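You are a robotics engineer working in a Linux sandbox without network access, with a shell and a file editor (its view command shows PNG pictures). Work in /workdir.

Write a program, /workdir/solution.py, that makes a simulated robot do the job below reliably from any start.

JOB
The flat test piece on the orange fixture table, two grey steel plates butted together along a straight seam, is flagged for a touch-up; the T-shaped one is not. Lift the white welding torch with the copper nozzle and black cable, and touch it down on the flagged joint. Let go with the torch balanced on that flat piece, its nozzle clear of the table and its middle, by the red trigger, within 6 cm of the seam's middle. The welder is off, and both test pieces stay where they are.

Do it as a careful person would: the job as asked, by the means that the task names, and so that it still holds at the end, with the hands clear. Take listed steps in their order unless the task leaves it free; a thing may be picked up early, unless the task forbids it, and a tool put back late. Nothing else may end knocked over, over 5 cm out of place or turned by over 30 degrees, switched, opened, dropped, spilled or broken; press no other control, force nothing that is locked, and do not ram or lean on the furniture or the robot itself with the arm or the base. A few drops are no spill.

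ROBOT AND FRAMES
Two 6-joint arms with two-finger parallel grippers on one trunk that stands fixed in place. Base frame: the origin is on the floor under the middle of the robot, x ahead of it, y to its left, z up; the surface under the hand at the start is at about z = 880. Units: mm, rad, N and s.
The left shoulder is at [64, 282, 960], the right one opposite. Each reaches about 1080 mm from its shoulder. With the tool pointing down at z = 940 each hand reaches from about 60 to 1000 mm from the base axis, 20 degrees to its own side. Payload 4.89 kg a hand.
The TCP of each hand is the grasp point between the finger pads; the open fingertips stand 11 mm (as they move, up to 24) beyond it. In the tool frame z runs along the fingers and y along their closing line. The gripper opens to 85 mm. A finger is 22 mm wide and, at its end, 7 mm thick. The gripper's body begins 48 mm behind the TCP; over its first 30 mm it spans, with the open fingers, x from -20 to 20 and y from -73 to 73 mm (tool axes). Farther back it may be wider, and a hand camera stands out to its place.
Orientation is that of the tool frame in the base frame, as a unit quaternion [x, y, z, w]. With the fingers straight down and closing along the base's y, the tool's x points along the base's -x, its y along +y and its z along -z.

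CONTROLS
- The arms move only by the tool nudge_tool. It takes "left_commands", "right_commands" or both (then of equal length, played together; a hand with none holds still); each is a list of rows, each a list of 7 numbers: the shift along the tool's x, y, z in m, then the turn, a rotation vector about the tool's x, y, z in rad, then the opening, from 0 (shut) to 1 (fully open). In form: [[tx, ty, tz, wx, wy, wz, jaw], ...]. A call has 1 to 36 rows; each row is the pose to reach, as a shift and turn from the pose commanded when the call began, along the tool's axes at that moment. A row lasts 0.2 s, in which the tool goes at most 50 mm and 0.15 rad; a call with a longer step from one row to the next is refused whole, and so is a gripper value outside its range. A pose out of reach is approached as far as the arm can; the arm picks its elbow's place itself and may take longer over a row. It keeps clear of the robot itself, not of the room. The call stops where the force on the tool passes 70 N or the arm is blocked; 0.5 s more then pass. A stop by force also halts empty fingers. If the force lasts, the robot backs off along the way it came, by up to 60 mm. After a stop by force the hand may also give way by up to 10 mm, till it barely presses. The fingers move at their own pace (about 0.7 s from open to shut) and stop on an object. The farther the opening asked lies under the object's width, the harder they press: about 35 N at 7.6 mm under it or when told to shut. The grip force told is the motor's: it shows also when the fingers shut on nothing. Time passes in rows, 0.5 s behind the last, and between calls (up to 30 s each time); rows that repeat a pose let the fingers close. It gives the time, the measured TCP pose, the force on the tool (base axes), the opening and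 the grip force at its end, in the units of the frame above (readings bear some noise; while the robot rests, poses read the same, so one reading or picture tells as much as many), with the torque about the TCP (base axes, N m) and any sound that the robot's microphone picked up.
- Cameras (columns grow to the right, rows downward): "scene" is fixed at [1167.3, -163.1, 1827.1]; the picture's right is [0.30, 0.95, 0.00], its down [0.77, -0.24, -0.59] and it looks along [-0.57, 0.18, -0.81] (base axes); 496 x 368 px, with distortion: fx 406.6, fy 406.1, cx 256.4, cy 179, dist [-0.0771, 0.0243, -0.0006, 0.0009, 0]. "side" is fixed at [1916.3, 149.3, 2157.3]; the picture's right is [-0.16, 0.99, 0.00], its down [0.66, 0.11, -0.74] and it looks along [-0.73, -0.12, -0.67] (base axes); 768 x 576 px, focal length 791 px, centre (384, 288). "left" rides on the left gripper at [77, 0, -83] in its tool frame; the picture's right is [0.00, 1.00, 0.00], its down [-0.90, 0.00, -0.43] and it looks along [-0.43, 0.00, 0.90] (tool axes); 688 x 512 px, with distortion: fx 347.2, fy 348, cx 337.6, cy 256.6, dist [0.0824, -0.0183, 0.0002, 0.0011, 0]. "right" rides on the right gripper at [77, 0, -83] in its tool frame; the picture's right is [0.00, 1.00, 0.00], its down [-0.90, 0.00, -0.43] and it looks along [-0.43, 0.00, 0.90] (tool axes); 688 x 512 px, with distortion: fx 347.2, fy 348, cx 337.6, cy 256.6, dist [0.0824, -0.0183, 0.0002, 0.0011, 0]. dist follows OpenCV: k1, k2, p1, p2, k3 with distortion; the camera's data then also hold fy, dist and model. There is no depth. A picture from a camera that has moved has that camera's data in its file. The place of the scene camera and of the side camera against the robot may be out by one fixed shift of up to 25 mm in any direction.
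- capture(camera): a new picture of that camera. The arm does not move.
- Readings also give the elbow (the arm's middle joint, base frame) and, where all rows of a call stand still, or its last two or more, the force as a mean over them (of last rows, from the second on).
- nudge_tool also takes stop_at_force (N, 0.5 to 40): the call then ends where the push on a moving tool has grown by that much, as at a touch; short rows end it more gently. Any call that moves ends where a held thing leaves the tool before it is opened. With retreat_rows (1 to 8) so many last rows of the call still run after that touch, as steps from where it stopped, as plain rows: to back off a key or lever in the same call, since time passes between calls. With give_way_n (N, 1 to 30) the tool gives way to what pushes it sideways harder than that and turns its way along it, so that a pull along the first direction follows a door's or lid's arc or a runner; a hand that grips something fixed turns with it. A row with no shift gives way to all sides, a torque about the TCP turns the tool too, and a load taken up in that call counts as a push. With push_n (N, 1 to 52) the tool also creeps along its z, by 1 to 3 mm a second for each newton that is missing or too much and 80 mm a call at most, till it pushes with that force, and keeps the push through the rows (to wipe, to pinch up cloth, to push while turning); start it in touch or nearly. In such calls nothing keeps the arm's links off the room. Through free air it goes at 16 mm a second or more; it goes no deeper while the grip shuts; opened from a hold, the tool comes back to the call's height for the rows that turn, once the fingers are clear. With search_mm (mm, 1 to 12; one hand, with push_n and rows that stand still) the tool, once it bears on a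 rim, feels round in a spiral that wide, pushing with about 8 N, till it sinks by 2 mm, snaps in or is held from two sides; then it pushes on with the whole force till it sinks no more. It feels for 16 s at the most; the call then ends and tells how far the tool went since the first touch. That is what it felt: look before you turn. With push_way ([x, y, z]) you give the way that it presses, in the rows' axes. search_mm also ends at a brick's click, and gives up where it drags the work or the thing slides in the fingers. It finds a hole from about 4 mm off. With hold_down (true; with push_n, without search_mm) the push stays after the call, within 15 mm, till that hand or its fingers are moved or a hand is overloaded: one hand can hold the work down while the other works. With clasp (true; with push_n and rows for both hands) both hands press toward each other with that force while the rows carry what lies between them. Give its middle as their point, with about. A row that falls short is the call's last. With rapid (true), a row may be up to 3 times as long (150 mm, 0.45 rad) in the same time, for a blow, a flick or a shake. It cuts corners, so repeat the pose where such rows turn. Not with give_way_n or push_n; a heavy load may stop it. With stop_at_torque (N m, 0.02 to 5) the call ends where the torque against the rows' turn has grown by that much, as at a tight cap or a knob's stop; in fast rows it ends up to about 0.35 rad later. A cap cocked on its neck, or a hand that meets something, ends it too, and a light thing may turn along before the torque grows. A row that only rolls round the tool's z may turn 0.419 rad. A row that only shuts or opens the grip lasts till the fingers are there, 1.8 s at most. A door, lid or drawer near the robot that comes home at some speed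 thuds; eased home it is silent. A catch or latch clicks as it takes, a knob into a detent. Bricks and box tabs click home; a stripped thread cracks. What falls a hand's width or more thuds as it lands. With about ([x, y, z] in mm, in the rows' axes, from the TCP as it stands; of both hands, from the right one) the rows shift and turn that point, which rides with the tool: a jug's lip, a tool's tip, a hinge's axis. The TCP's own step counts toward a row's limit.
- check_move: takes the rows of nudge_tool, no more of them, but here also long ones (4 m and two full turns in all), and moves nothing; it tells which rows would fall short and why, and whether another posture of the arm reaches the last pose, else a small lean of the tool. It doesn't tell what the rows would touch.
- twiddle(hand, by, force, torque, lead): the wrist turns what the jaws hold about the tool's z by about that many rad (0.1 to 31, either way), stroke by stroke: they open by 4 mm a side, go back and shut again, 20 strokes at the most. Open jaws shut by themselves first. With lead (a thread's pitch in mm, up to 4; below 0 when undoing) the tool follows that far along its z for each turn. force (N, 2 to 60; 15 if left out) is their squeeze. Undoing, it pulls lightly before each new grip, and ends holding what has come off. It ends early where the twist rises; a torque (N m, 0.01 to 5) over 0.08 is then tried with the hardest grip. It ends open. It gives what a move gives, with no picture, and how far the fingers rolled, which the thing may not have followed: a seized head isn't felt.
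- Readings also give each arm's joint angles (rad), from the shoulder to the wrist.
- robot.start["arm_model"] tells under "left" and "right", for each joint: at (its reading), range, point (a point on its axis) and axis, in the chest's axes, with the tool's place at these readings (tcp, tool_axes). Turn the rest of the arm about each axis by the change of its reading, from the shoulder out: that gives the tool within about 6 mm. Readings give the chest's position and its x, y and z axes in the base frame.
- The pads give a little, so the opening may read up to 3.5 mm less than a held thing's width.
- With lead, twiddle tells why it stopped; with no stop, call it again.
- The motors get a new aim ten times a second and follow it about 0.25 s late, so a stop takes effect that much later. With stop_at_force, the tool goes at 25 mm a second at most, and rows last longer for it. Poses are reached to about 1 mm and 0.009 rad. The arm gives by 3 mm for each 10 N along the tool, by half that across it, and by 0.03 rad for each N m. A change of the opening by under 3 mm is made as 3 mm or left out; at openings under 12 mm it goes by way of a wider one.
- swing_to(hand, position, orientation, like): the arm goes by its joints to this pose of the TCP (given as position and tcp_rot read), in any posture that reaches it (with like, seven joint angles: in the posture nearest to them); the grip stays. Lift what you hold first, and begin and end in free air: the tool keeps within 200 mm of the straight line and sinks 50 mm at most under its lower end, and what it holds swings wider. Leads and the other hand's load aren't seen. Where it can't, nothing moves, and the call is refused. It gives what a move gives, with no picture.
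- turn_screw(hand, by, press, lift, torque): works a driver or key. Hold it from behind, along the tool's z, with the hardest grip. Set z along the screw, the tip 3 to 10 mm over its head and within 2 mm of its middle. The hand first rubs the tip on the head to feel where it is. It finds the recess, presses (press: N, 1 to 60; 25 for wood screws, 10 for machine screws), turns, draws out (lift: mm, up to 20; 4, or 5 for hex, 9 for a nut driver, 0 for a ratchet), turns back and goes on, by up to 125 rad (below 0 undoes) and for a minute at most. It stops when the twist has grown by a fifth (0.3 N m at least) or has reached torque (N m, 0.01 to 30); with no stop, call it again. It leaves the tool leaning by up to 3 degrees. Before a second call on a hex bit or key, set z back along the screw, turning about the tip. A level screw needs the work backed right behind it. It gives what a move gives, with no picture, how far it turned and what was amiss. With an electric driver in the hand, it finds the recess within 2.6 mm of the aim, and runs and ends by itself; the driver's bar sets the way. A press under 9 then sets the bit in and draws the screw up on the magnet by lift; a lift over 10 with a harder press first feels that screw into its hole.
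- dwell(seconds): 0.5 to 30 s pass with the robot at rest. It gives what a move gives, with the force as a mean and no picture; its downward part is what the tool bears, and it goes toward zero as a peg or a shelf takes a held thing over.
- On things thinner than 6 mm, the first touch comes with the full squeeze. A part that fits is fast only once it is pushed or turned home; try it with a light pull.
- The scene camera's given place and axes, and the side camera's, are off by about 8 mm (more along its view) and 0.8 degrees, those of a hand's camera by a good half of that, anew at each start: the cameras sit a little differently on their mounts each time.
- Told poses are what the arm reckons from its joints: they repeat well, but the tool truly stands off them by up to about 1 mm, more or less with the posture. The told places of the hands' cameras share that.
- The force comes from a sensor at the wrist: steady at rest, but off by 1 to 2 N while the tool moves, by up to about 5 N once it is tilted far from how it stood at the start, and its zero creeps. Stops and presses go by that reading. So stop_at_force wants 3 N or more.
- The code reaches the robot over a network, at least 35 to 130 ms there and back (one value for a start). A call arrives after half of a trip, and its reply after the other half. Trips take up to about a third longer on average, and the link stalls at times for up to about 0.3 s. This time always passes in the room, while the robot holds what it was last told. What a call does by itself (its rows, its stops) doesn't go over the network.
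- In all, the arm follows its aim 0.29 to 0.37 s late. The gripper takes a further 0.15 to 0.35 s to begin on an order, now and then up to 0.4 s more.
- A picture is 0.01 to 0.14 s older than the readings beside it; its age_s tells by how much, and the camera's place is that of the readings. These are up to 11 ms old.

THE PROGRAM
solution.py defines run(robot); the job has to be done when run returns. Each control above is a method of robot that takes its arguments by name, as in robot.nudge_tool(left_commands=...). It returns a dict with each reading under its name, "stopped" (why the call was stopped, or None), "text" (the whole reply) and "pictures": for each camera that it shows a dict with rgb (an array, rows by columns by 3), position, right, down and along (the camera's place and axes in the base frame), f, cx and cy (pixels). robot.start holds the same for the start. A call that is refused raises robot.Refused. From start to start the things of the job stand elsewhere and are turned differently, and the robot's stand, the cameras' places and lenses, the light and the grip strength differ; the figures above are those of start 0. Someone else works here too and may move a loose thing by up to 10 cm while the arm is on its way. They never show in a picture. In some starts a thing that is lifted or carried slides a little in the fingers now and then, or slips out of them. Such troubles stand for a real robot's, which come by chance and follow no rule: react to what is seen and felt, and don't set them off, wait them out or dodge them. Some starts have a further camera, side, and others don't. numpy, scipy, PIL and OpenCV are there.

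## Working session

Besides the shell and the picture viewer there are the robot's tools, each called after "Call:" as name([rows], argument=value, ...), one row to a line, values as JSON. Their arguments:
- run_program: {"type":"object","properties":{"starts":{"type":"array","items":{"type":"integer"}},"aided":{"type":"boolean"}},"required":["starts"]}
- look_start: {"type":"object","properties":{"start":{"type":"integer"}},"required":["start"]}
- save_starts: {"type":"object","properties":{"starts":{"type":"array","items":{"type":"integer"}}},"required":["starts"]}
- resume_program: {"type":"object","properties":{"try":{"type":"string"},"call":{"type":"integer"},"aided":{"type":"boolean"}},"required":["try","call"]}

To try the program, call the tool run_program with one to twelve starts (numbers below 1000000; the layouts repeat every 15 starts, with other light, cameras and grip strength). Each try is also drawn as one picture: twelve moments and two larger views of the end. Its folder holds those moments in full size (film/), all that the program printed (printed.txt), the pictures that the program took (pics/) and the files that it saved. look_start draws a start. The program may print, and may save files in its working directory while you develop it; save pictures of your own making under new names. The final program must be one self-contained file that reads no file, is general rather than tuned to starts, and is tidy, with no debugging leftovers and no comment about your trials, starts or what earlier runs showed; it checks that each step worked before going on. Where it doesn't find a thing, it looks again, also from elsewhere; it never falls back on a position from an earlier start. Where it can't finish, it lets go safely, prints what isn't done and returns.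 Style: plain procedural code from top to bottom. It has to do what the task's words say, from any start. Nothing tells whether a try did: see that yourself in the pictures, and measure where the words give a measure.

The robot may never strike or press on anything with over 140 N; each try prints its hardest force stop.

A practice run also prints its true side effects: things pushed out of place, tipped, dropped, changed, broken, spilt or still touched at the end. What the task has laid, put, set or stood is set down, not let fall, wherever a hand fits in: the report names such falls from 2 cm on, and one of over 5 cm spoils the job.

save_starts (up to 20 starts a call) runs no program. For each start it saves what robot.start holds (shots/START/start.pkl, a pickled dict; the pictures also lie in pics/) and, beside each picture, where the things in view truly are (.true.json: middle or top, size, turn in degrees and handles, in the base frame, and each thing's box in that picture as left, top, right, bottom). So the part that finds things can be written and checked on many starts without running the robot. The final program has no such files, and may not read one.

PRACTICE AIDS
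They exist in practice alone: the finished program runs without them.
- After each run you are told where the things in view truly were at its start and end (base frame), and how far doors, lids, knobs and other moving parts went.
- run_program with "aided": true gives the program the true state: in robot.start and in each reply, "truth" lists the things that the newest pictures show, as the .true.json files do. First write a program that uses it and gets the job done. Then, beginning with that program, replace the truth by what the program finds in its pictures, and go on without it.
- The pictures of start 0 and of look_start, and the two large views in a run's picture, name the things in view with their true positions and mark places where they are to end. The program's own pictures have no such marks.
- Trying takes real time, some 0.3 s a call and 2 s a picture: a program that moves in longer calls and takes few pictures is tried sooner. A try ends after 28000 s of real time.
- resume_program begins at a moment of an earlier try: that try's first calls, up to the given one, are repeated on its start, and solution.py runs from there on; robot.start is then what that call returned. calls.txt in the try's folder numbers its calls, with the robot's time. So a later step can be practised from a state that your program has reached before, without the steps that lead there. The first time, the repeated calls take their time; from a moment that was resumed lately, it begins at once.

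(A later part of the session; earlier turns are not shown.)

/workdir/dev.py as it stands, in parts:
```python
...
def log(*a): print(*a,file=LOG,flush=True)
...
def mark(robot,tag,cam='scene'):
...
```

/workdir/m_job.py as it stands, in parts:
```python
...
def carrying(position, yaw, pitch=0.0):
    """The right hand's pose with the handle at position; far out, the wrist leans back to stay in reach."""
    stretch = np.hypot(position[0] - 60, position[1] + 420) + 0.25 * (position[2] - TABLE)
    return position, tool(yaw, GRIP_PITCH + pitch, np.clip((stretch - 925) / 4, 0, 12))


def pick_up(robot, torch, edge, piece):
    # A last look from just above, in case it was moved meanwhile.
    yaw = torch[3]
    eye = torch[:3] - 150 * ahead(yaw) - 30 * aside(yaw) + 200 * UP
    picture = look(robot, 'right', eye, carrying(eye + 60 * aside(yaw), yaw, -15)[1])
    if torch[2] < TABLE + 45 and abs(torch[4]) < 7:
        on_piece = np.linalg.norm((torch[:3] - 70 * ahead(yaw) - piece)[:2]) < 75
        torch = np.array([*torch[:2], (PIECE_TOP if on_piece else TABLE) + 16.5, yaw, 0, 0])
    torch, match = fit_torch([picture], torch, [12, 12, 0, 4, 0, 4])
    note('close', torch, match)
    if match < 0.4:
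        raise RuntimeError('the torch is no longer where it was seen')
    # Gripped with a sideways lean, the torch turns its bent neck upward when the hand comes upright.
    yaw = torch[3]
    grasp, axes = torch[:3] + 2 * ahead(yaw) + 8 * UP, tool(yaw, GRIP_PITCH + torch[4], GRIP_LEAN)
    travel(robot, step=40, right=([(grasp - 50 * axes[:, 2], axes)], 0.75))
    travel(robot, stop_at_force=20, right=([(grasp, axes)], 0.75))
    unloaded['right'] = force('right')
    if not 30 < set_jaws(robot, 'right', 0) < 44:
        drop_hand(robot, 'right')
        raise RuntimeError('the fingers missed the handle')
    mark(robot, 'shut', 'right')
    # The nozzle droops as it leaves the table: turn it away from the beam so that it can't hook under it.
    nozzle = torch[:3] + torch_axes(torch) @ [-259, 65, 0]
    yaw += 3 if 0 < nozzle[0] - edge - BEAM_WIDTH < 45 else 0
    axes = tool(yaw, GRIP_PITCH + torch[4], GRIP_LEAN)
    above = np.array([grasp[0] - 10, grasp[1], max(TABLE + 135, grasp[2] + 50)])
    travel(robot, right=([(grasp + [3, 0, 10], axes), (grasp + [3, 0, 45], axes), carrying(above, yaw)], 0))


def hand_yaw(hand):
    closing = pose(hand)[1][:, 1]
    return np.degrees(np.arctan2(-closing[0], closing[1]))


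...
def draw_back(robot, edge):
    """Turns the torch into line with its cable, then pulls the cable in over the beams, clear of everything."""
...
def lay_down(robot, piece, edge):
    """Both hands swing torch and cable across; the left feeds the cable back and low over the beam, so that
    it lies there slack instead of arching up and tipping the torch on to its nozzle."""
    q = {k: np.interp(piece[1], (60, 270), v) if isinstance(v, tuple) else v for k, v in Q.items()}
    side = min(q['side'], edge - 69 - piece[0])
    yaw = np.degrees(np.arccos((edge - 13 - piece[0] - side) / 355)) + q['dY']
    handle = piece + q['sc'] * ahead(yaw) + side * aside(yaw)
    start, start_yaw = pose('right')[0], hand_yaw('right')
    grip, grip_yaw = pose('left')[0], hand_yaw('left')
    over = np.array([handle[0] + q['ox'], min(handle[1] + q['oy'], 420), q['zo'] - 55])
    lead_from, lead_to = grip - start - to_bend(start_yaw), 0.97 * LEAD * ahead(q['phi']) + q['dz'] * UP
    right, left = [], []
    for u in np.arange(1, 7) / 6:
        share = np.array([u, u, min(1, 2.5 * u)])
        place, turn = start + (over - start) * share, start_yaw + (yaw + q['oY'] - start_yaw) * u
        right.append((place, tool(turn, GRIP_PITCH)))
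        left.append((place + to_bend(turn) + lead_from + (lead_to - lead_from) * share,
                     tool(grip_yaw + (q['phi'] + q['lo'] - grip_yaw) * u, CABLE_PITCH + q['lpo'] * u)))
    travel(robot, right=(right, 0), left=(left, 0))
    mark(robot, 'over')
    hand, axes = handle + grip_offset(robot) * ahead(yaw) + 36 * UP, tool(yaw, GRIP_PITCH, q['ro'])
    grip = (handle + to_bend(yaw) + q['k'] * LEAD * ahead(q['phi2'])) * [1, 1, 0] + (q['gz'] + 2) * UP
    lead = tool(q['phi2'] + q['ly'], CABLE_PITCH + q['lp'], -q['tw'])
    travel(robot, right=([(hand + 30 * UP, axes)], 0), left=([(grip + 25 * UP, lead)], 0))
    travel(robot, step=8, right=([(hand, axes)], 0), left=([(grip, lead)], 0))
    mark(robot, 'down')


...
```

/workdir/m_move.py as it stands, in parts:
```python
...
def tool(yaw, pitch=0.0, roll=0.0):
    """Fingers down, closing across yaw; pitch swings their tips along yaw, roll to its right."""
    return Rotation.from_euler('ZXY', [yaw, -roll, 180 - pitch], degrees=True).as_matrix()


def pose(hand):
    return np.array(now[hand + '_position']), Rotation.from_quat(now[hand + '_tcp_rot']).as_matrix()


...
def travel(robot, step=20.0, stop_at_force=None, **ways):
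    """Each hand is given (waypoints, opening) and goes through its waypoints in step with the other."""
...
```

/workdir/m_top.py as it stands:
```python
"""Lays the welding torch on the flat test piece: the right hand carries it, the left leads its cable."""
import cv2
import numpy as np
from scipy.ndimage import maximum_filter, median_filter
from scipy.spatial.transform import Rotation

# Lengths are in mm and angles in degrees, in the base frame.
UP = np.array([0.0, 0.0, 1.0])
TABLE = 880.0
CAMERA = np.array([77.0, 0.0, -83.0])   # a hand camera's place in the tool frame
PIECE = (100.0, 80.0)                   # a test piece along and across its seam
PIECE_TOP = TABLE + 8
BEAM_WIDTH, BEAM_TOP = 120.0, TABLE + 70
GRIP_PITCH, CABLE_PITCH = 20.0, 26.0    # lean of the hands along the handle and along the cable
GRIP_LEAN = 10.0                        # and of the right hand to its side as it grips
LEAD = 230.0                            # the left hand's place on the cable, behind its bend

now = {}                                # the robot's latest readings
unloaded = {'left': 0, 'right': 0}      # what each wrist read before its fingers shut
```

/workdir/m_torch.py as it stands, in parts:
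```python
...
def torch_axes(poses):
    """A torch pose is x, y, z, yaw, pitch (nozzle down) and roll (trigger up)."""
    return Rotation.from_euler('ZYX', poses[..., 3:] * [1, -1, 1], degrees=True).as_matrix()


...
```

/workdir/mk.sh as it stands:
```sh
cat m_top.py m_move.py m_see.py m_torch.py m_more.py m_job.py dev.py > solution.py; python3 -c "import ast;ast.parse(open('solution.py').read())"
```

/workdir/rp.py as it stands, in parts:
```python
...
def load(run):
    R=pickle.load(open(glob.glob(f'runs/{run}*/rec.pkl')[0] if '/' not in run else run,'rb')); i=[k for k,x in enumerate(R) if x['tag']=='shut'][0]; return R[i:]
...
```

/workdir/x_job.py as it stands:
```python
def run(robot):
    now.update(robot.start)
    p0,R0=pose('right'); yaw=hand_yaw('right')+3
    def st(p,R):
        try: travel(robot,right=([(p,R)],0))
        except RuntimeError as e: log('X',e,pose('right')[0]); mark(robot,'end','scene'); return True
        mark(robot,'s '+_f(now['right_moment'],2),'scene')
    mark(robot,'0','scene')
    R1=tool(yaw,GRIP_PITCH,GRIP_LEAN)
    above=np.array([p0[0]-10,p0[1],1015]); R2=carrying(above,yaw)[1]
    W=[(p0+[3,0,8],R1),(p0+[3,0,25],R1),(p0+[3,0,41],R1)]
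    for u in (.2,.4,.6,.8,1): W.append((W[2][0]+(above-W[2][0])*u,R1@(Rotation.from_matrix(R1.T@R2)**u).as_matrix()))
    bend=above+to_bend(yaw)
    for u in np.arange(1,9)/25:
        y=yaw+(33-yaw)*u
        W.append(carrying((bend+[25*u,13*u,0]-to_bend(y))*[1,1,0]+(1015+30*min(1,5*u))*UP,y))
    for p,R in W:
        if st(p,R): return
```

Call:
resume_program(try="029_start53", call=19, aided=true)

```text
start 53: the program crashed; ended at 37 s after 0 calls; force stops 0; side effects: torch is still touched; picture: runs/030_start53/film.png
truly, at the start (base frame, mm): welding torch middle [869.0, -264.0, 896.0], turned -50.0 degrees; butt joint test piece middle [471.0, 11.0, 884.0], turned 36.0 degrees; toggle clamp arm middle [630.0, -485.0, 1013.0], turned to -0.1 degrees (shut -3.0, open 78.0); clamp piston rod middle [540.0, -485.0, 968.0], slid to -0.1 (shut -4.0, open 50.0); welding torch nozzle middle [834.0, -403.0, 896.0], turned -50.0 degrees; steel beam workpiece middle [722.0, 165.0, 925.0], turned -90.0 degrees; clamp piston rod middle [890.0, -485.0, 968.0], slid to -0.1 (shut -4.0, open 50.0); side pusher pad middle [807.0, -565.0, 930.0], slid to 1.0 (shut -22.0, open 3.0); T-joint test piece middle [495.0, 340.0, 902.0], turned -90.0 degrees; welding torch trigger middle [880.0, -225.0, 896.0], slid to -0.0 (shut 0.0, open 4.0); toggle clamp arm middle [980.0, -485.0, 1013.0], turned to -0.1 degrees (shut -3.0, open 78.0); side pusher pad middle [807.0, -85.0, 930.0], slid to 1.0 (shut -22.0, open 3.0); side pusher pad middle [765.0, -698.0, 930.0], slid to 0.9 (shut -22.0, open 3.0); side pusher pad middle [807.0, 375.0, 930.0], slid to 1.0 (shut -22.0, open 3.0); clamp valve lever middle [309.0, -356.0, 848.0], turned to 50.0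 degrees (shut -50.0, open 50.0); end pusher pad middle [687.0, -765.0, 929.0], slid to 0.8 (shut -22.0, open 3.0)
truly, at the end (base frame, mm): welding torch middle [874.0, -264.0, 896.0], turned -50.0 degrees; butt joint test piece middle [471.0, 11.0, 884.0], turned 36.0 degrees; welding torch trigger middle [885.0, -226.0, 896.0], slid to -0.0 (shut 0.0, open 4.0); side pusher pad middle [807.0, -85.0, 930.0], slid to 1.0 (shut -22.0, open 3.0); toggle clamp arm middle [631.0, 745.0, 1013.0], turned to -0.1 degrees (shut -3.0, open 78.0); welding torch nozzle middle [838.0, -404.0, 896.0], turned -50.0 degrees; side pusher pad middle [1157.0, -85.0, 930.0], slid to 1.0 (shut -22.0, open 3.0); clamp piston rod middle [540.0, 745.0, 968.0], slid to -0.1 (shut -4.0, open 50.0); clamp piston rod middle [890.0, -485.0, 968.0], slid to -0.1 (shut -4.0, open 50.0); toggle clamp arm middle [980.0, -485.0, 1013.0], turned to -0.1 degrees (shut -3.0, open 78.0); steel beam workpiece middle [1072.0, 165.0, 925.0], turned -90.0 degrees; clamp piston rod middle [890.0, 745.0, 968.0], slid to -0.1 (shut -4.0, open 50.0); side pusher pad middle [807.0, 820.0, 930.0], slid to 1.0 (shut -22.0, open 3.0); side pusher pad middle [807.0, -565.0, 930.0], slid to 1.0 (shut -22.0, open 3.0); steel beam workpiece middle [722.0, 165.0, 925.0], turned -90.0 degrees; side pusher pad middle [807.0, 375.0, 930.0], slid to 1.0 (shut -22.0, open 3.0)
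truly, parts that move: toggle clamp arm turns from -3 (shut) to 78 (open) degrees: -0.1 at the start, -0.1 to -0.1 on the way, -0.1 at the end; clamp piston rod slides from -4 (shut) to 50 (open) mm: -0.1 at the start, -0.1 to -0.1 on the way, -0.1 at the end; side pusher pad slides from -22 (shut) to 3 (open) mm: 1 at the start, 0.9 to 1 on the way, 1 at the end; welding torch trigger slides from 0 (shut) to 4 (open) mm: -0 at the start, -0 to -0 on the way, -0 at the end; toggle clamp arm turns from -3 (shut) to 78 (open) degrees: -0.1 at the start, -0.1 to -0.1 on the way, -0.1 at the end; clamp valve lever turns from -50 (shut) to 50 (open) degrees: 50 at the start, 50 to 50 on the way, 50 at the end; end pusher pad slides from -22 (shut) to 3 (open) mm: 0.8 at the start, 0.8 to 0.8 on the way, 0.8 at the end; side pusher valve lever turns from -50 (shut) to 50 (open) degrees: 50 at the start, 50 to 50 on the way, 50 at the end
Traceback (most recent call last):
  File "solution.py", line 596, in run
    def run(robot): _run(Spy(robot))
                    ~~~~^^^^^^^^^^^^
  File "solution.py", line 546, in run
    mark(robot,'0','scene')
    ~~~~^^^^^^^^^^^^^^^^^^^
  File "solution.py", line 587, in mark
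    REC[-1]['tag']=tag
    ~~~^^^^
IndexError: list index out of range
```

```bash
cd /workdir && sed -i "s/^    REC\[-1\]\['tag'\]=tag$/    if REC: REC[-1]['tag']=tag/" dev.py && cat m_top.py m_move.py m_see.py m_torch.py m_more.py m_job.py x_job.py dev.py > solution.py
```

```text
(no output)
```

Call:
resume_program(try="029_start53", call=19, aided=true)

```text
start 53: the program ran to its end; ended at 60 s after 33 calls; force stops 0; side effects: torch is still touched; picture: runs/031_start53/film.png
truly, at the start (base frame, mm): welding torch middle [869.0, -264.0, 896.0], turned -50.0 degrees; butt joint test piece middle [471.0, 11.0, 884.0], turned 36.0 degrees; toggle clamp arm middle [630.0, -485.0, 1013.0], turned to -0.1 degrees (shut -3.0, open 78.0); clamp piston rod middle [540.0, -485.0, 968.0], slid to -0.1 (shut -4.0, open 50.0); welding torch nozzle middle [834.0, -403.0, 896.0], turned -50.0 degrees; steel beam workpiece middle [722.0, 165.0, 925.0], turned -90.0 degrees; clamp piston rod middle [890.0, -485.0, 968.0], slid to -0.1 (shut -4.0, open 50.0); side pusher pad middle [807.0, -565.0, 930.0], slid to 1.0 (shut -22.0, open 3.0); T-joint test piece middle [495.0, 340.0, 902.0], turned -90.0 degrees; welding torch trigger middle [880.0, -225.0, 896.0], slid to -0.0 (shut 0.0, open 4.0); toggle clamp arm middle [980.0, -485.0, 1013.0], turned to -0.1 degrees (shut -3.0, open 78.0); side pusher pad middle [807.0, -85.0, 930.0], slid to 1.0 (shut -22.0, open 3.0); side pusher pad middle [765.0, -698.0, 930.0], slid to 0.9 (shut -22.0, open 3.0); side pusher pad middle [807.0, 375.0, 930.0], slid to 1.0 (shut -22.0, open 3.0); clamp valve lever middle [309.0, -356.0, 848.0], turned to 50.0 degrees (shut -50.0, open 50.0);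 end pusher pad middle [687.0, -765.0, 929.0], slid to 0.8 (shut -22.0, open 3.0)
truly, at the end (base frame, mm): welding torch middle [765.0, -208.0, 1026.0], turned -63.0 degrees; butt joint test piece middle [471.0, 11.0, 884.0], turned 36.0 degrees; welding torch trigger middle [784.0, -173.0, 1030.0], slid to -0.0 (shut 0.0, open 4.0); side pusher pad middle [807.0, -85.0, 930.0], slid to 1.0 (shut -22.0, open 3.0); toggle clamp arm middle [631.0, 745.0, 1013.0], turned to -0.1 degrees (shut -3.0, open 78.0); welding torch nozzle middle [699.0, -335.0, 1013.0], turned -63.0 degrees; clamp piston rod middle [540.0, 745.0, 968.0], slid to -0.1 (shut -4.0, open 50.0); steel beam workpiece middle [722.0, 165.0, 925.0], turned -90.0 degrees; side pusher pad middle [1157.0, -85.0, 930.0], slid to 1.0 (shut -22.0, open 3.0); clamp piston rod middle [890.0, -485.0, 968.0], slid to -0.1 (shut -4.0, open 50.0); toggle clamp arm middle [980.0, -485.0, 1013.0], turned to -0.1 degrees (shut -3.0, open 78.0); clamp piston rod middle [890.0, 745.0, 968.0], slid to -0.1 (shut -4.0, open 50.0); side pusher pad middle [807.0, 820.0, 930.0], slid to 1.0 (shut -22.0, open 3.0); steel beam workpiece middle [1072.0, 165.0, 925.0], turned -90.0 degrees; toggle clamp arm middle [630.0, -485.0, 1013.0], turned to -0.1 degrees (shut -3.0, open 78.0); side pusher pad middle [807.0, 375.0, 930.0], slid to 1.0 (shut -22.0, open 3.0)
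truly, parts that move: toggle clamp arm turns from -3 (shut) to 78 (open) degrees: -0.1 at the start, -0.1 to -0.1 on the way, -0.1 at the end; clamp piston rod slides from -4 (shut) to 50 (open) mm: -0.1 at the start, -0.1 to -0.1 on the way, -0.1 at the end; side pusher pad slides from -22 (shut) to 3 (open) mm: 1 at the start, 0.9 to 1 on the way, 1 at the end; welding torch trigger slides from 0 (shut) to 4 (open) mm: -0 at the start, -0 to -0 on the way, -0 at the end; toggle clamp arm turns from -3 (shut) to 78 (open) degrees: -0.1 at the start, -0.1 to -0.1 on the way, -0.1 at the end; clamp valve lever turns from -50 (shut) to 50 (open) degrees: 50 at the start, 50 to 50 on the way, 50 at the end; end pusher pad slides from -22 (shut) to 3 (open) mm: 0.8 at the start, 0.8 to 0.8 on the way, 0.8 at the end; toggle clamp arm turns from -3 (shut) to 78 (open) degrees: -0.1 at the start, -0.1 to -0.1 on the way, -0.1 at the end
```

```bash
cd /workdir && cat runs/031*/log.txt
```

```text
0      c0 t37 R 916,-183,908 w36 F -7.0,-0.9,8.2 T 918,-186,896 ypr 79.7,0.0,0.0 clr 6 nz 896 s2 sag12 g40
s 0.04,0.04,-0.09 c2 t39 R 920,-184,910 w36 F -1.5,-0.4,-6.5 T 923,-186,898 ypr 82.5,1.2,-0.6 clr 2 nz 893 s2 sag12 g40
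s 0.08,0.19,-0.28 c4 t40 R 920,-182,931 w36 F 1.9,0.5,-11.2 T 922,-185,917 ypr 83.6,5.8,0.0 clr 2 nz 894 s4 sag14 g40
s -0.08,0.26,-0.45 c6 t42 R 919,-184,952 w36 F 2.3,1.3,-12.1 T 921,-187,938 ypr 83.7,6.3,-0.0 clr 20 nz 913 s4 sag14 g40
s -0.12,0.22,-0.54 c8 t43 R 916,-183,962 w36 F 2.5,1.3,-12.2 T 918,-186,948 ypr 83.8,5.7,2.3 clr 35 nz 927 s4 sag14 g40
s -0.13,0.21,-0.55 c10 t44 R 914,-184,975 w36 F 2.5,1.4,-12.6 T 916,-186,961 ypr 83.8,5.7,4.0 clr 50 nz 941 s4 sag14 g40
s -0.20,0.24,-0.51 c12 t46 R 911,-184,989 w36 F 2.8,1.6,-12.9 T 913,-186,975 ypr 83.5,6.3,5.8 clr 63 nz 954 s4 sag13 g40
s -0.26,0.35,-0.51 c14 t47 R 908,-183,1002 w36 F 3.5,1.7,-12.6 T 909,-186,988 ypr 83.1,6.3,8.7 clr 79 nz 969 s4 sag13 g40
s -0.23,0.29,-0.55 c16 t49 R 906,-183,1015 w36 F 3.4,1.0,-12.4 T 906,-185,1001 ypr 82.6,6.0,9.8 clr 94 nz 984 s3 sag13 g40
s -0.26,0.29,-0.58 c18 t50 R 895,-179,1021 w36 F 3.3,1.5,-13.4 T 895,-181,1007 ypr 81.3,6.1,10.3 clr 100 nz 990 s3 sag13 g40
s -0.35,0.31,-0.54 c20 t51 R 886,-174,1027 w36 F 3.1,1.8,-12.6 T 885,-177,1013 ypr 78.5,6.0,9.8 clr 106 nz 996 s4 sag14 g39
s -0.28,0.36,-0.52 c22 t53 R 875,-171,1033 w36 F 3.6,1.4,-13.1 T 874,-173,1019 ypr 77.1,6.0,9.8 clr 112 nz 1002 s4 sag13 g39
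s -0.26,0.31,-0.54 c24 t54 R 864,-165,1039 w36 F 3.2,1.3,-13.4 T 864,-167,1025 ypr 74.6,6.1,10.4 clr 118 nz 1008 s3 sag13 g39
s -0.31,0.28,-0.54 c26 t56 R 854,-158,1045 w36 F 3.1,1.3,-13.2 T 854,-160,1031 ypr 72.4,5.8,10.4 clr 126 nz 1015 s4 sag14 g40
s -0.27,0.42,-0.49 c28 t57 R 845,-153,1045 w36 F 3.9,1.3,-13.3 T 844,-155,1031 ypr 70.5,6.1,10.4 clr 125 nz 1014 s4 sag13 g40
s -0.26,0.38,-0.50 c30 t58 R 835,-147,1045 w36 F 3.7,1.3,-13.5 T 835,-149,1031 ypr 68.5,6.1,10.4 clr 125 nz 1014 s3 sag14 g39
s -0.20,0.40,-0.50 c32 t60 R 825,-139,1044 w36 F 3.8,0.9,-13.0 T 825,-141,1030 ypr 66.8,6.1,10.4 clr 124 nz 1013 s3 sag14 g40
```

```bash
cd /workdir && cp x_job.py x_slow.py && cat > x_job.py <<'E'
def run(robot):
    now.update(robot.start)
    mark(robot,'0','scene')
    try: draw_back(robot,667)
    except RuntimeError as e: log('X',e,pose('right')[0]); mark(robot,'end','scene')
E
cat m_top.py m_move.py m_see.py m_torch.py m_more.py m_job.py x_job.py dev.py > solution.py; python3 - <<'E'
import pickle,numpy as np
np.set_printoptions(precision=4,suppress=True,linewidth=150)
R=pickle.load(open('/workdir/runs/029_start53/rec.pkl','rb')); print(np.array(R[21]['args']['right_commands'])[:6]); print(np.array(R[20]['args']['right_commands']))
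E
```

```text
[[-0.0071  0.0132 -0.0069  0.0136 -0.0006  0.0413  0.    ]
 [-0.0142  0.0265 -0.0138  0.0271 -0.0012  0.0826  0.    ]
 [-0.0213  0.0397 -0.0208  0.0407 -0.0018  0.1239  0.    ]
 [-0.0284  0.053  -0.0277  0.0543 -0.0024  0.1652  0.    ]
 [-0.0369  0.0695 -0.0247  0.074  -0.0022  0.2197  0.    ]
 [-0.0455  0.0861 -0.0217  0.0938 -0.002   0.2741  0.    ]]
[[-0.0022 -0.0053 -0.005  -0.0094 -0.006  -0.0474  0.    ]
 [-0.0081 -0.0082 -0.0212 -0.0094 -0.006  -0.0474  0.    ]
 [-0.0141 -0.0111 -0.0375 -0.0094 -0.006  -0.0474  0.    ]
 [-0.0193 -0.0107 -0.0533 -0.0504 -0.005  -0.0326  0.    ]
 [-0.0246 -0.0102 -0.0691 -0.0915 -0.0039 -0.0178  0.    ]
 [-0.0298 -0.0098 -0.085  -0.1325 -0.0029 -0.0029  0.    ]
 [-0.0351 -0.0093 -0.1008 -0.1735 -0.0018  0.0119  0.    ]
 [-0.0351 -0.0093 -0.1008 -0.1735 -0.0018  0.0119  0.    ]
 [-0.0351 -0.0093 -0.1008 -0.1735 -0.0018  0.0119  0.    ]]
```

Call:
resume_program(try="029_start53", call=21, aided=true)

```text
start 53: the program ran to its end; ended at 47 s after 3 calls; force stops 0; side effects: none; picture: runs/032_start53/film.png
truly, at the start (base frame, mm): welding torch middle [869.0, -264.0, 896.0], turned -50.0 degrees; butt joint test piece middle [471.0, 11.0, 884.0], turned 36.0 degrees; toggle clamp arm middle [630.0, -485.0, 1013.0], turned to -0.1 degrees (shut -3.0, open 78.0); clamp piston rod middle [540.0, -485.0, 968.0], slid to -0.1 (shut -4.0, open 50.0); welding torch nozzle middle [834.0, -403.0, 896.0], turned -50.0 degrees; steel beam workpiece middle [722.0, 165.0, 925.0], turned -90.0 degrees; clamp piston rod middle [890.0, -485.0, 968.0], slid to -0.1 (shut -4.0, open 50.0); side pusher pad middle [807.0, -565.0, 930.0], slid to 1.0 (shut -22.0, open 3.0); T-joint test piece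 middle [495.0, 340.0, 902.0], turned -90.0 degrees; welding torch trigger middle [880.0, -225.0, 896.0], slid to -0.0 (shut 0.0, open 4.0); toggle clamp arm middle [980.0, -485.0, 1013.0], turned to -0.1 degrees (shut -3.0, open 78.0); side pusher pad middle [807.0, -85.0, 930.0], slid to 1.0 (shut -22.0, open 3.0); side pusher pad middle [765.0, -698.0, 930.0], slid to 0.9 (shut -22.0, open 3.0); side pusher pad middle [807.0, 375.0, 930.0], slid to 1.0 (shut -22.0, open 3.0); clamp valve lever middle [309.0, -356.0, 848.0], turned to 50.0 degrees (shut -50.0, open 50.0); end pusher pad middle [687.0, -765.0, 929.0], slid to 0.8 (shut -22.0, open 3.0)
truly, at the end (base frame, mm): welding torch middle [861.0, -254.0, 896.0], turned -53.0 degrees; butt joint test piece middle [471.0, 11.0, 884.0], turned 36.0 degrees; toggle clamp arm middle [631.0, 745.0, 1013.0], turned to -0.1 degrees (shut -3.0, open 78.0); clamp piston rod middle [540.0, 745.0, 968.0], slid to -0.1 (shut -4.0, open 50.0); side pusher valve lever middle [309.0, -201.0, 848.0], turned to 50.0 degrees (shut -50.0, open 50.0); steel beam workpiece middle [722.0, 165.0, 925.0], turned -90.0 degrees; T-joint test piece middle [495.0, 340.0, 902.0], turned -90.0 degrees; clamp piston rod middle [890.0, 745.0, 968.0], slid to -0.1 (shut -4.0, open 50.0); side pusher pad middle [807.0, 820.0, 930.0], slid to 1.0 (shut -22.0, open 3.0); side pusher pad middle [807.0, 375.0, 930.0], slid to 1.0 (shut -22.0, open 3.0); side pusher pad middle [807.0, -85.0, 930.0], slid to 1.0 (shut -22.0, open 3.0); clamp valve lever middle [309.0, -356.0, 848.0], turned to 50.0 degrees (shut -50.0, open 50.0); toggle clamp arm middle [981.0, 745.0, 1013.0], turned to -0.1 degrees (shut -3.0, open 78.0)
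truly, parts that move: toggle clamp arm turns from -3 (shut) to 78 (open) degrees: -0.1 at the start, -0.1 to -0.1 on the way, -0.1 at the end; clamp piston rod slides from -4 (shut) to 50 (open) mm: -0.1 at the start, -0.1 to -0.1 on the way, -0.1 at the end; side pusher pad slides from -22 (shut) to 3 (open) mm: 1 at the start, 0.9 to 1 on the way, 1 at the end; welding torch trigger slides from 0 (shut) to 4 (open) mm: -0 at the start, -0 to -0 on the way, -0 at the end; toggle clamp arm turns from -3 (shut) to 78 (open) degrees: -0.1 at the start, -0.1 to -0.1 on the way, -0.1 at the end; clamp valve lever turns from -50 (shut) to 50 (open) degrees: 50 at the start, 50 to 50 on the way, 50 at the end; end pusher pad slides from -22 (shut) to 3 (open) mm: 0.8 at the start, 0.8 to 0.8 on the way, 0.8 at the end; toggle clamp arm turns from -3 (shut) to 78 (open) degrees: -0.1 at the start, -0.1 to -0.1 on the way, -0.1 at the end
```

```bash
cd /workdir && cat runs/032*/log.txt
```

```text
0      c0 t39 R 910,-184,1000 w0 F 0.5,1.0,0.2 T 908,-178,899 ypr 77.3,2.0,0.0 clr 0 nz 891 s-1 sag101 g31
X the right hand has lost its hold [409.4  39.7 989.5]
end    c2 t47 R 409,40,990 w0 F 0.4,0.2,0.0
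```

```bash
cd /workdir && python3 - <<'E'
s=open('m_job.py').read()
a=s.index("    # The nozzle droops"); b=s.index('def hand_yaw')
s=s[:a]+'''    # The nozzle droops as it leaves the table: bring it away from the beam so that it can't hook under it.
    nozzle = torch[:3] + torch_axes(torch) @ [-259, 65, 0]
    between_beams = torch[0] > edge + BEAM_WIDTH and nozzle[2] < BEAM_TOP - 10
    away = np.clip(edge + BEAM_WIDTH + 38 - nozzle[0], 0, 45) if between_beams else 0
    yaw, grasp = yaw + away / 7, grasp + [away / 3, 0, 0]
    axes = tool(yaw, GRIP_PITCH + torch[4], GRIP_LEAN)
    above = np.array([grasp[0] - 10, grasp[1], max(TABLE + 135, grasp[2] + 50)])
    travel(robot, right=([(grasp + 10 * UP, axes), (grasp + 45 * UP, axes), carrying(above, yaw)], 0))


'''+s[b:]
s=s.replace('''+ 36 * UP, tool(yaw, GRIP_PITCH, q['ro'])''','''+ 48 * UP, tool(yaw, GRIP_PITCH, q['ro'])''')
s=s.replace('''right=([(hand + 30 * UP, axes)], 0), left=([(grip + 25 * UP, lead)], 0))''','''right=([(hand + 20 * UP, axes)], 0), left=([(grip + 25 * UP, lead)], 0))''')
s=s.replace("tries=2","tries=6")
open('m_job.py','w').write(s)
E
sh mk.sh
```

```text
(no output)
```

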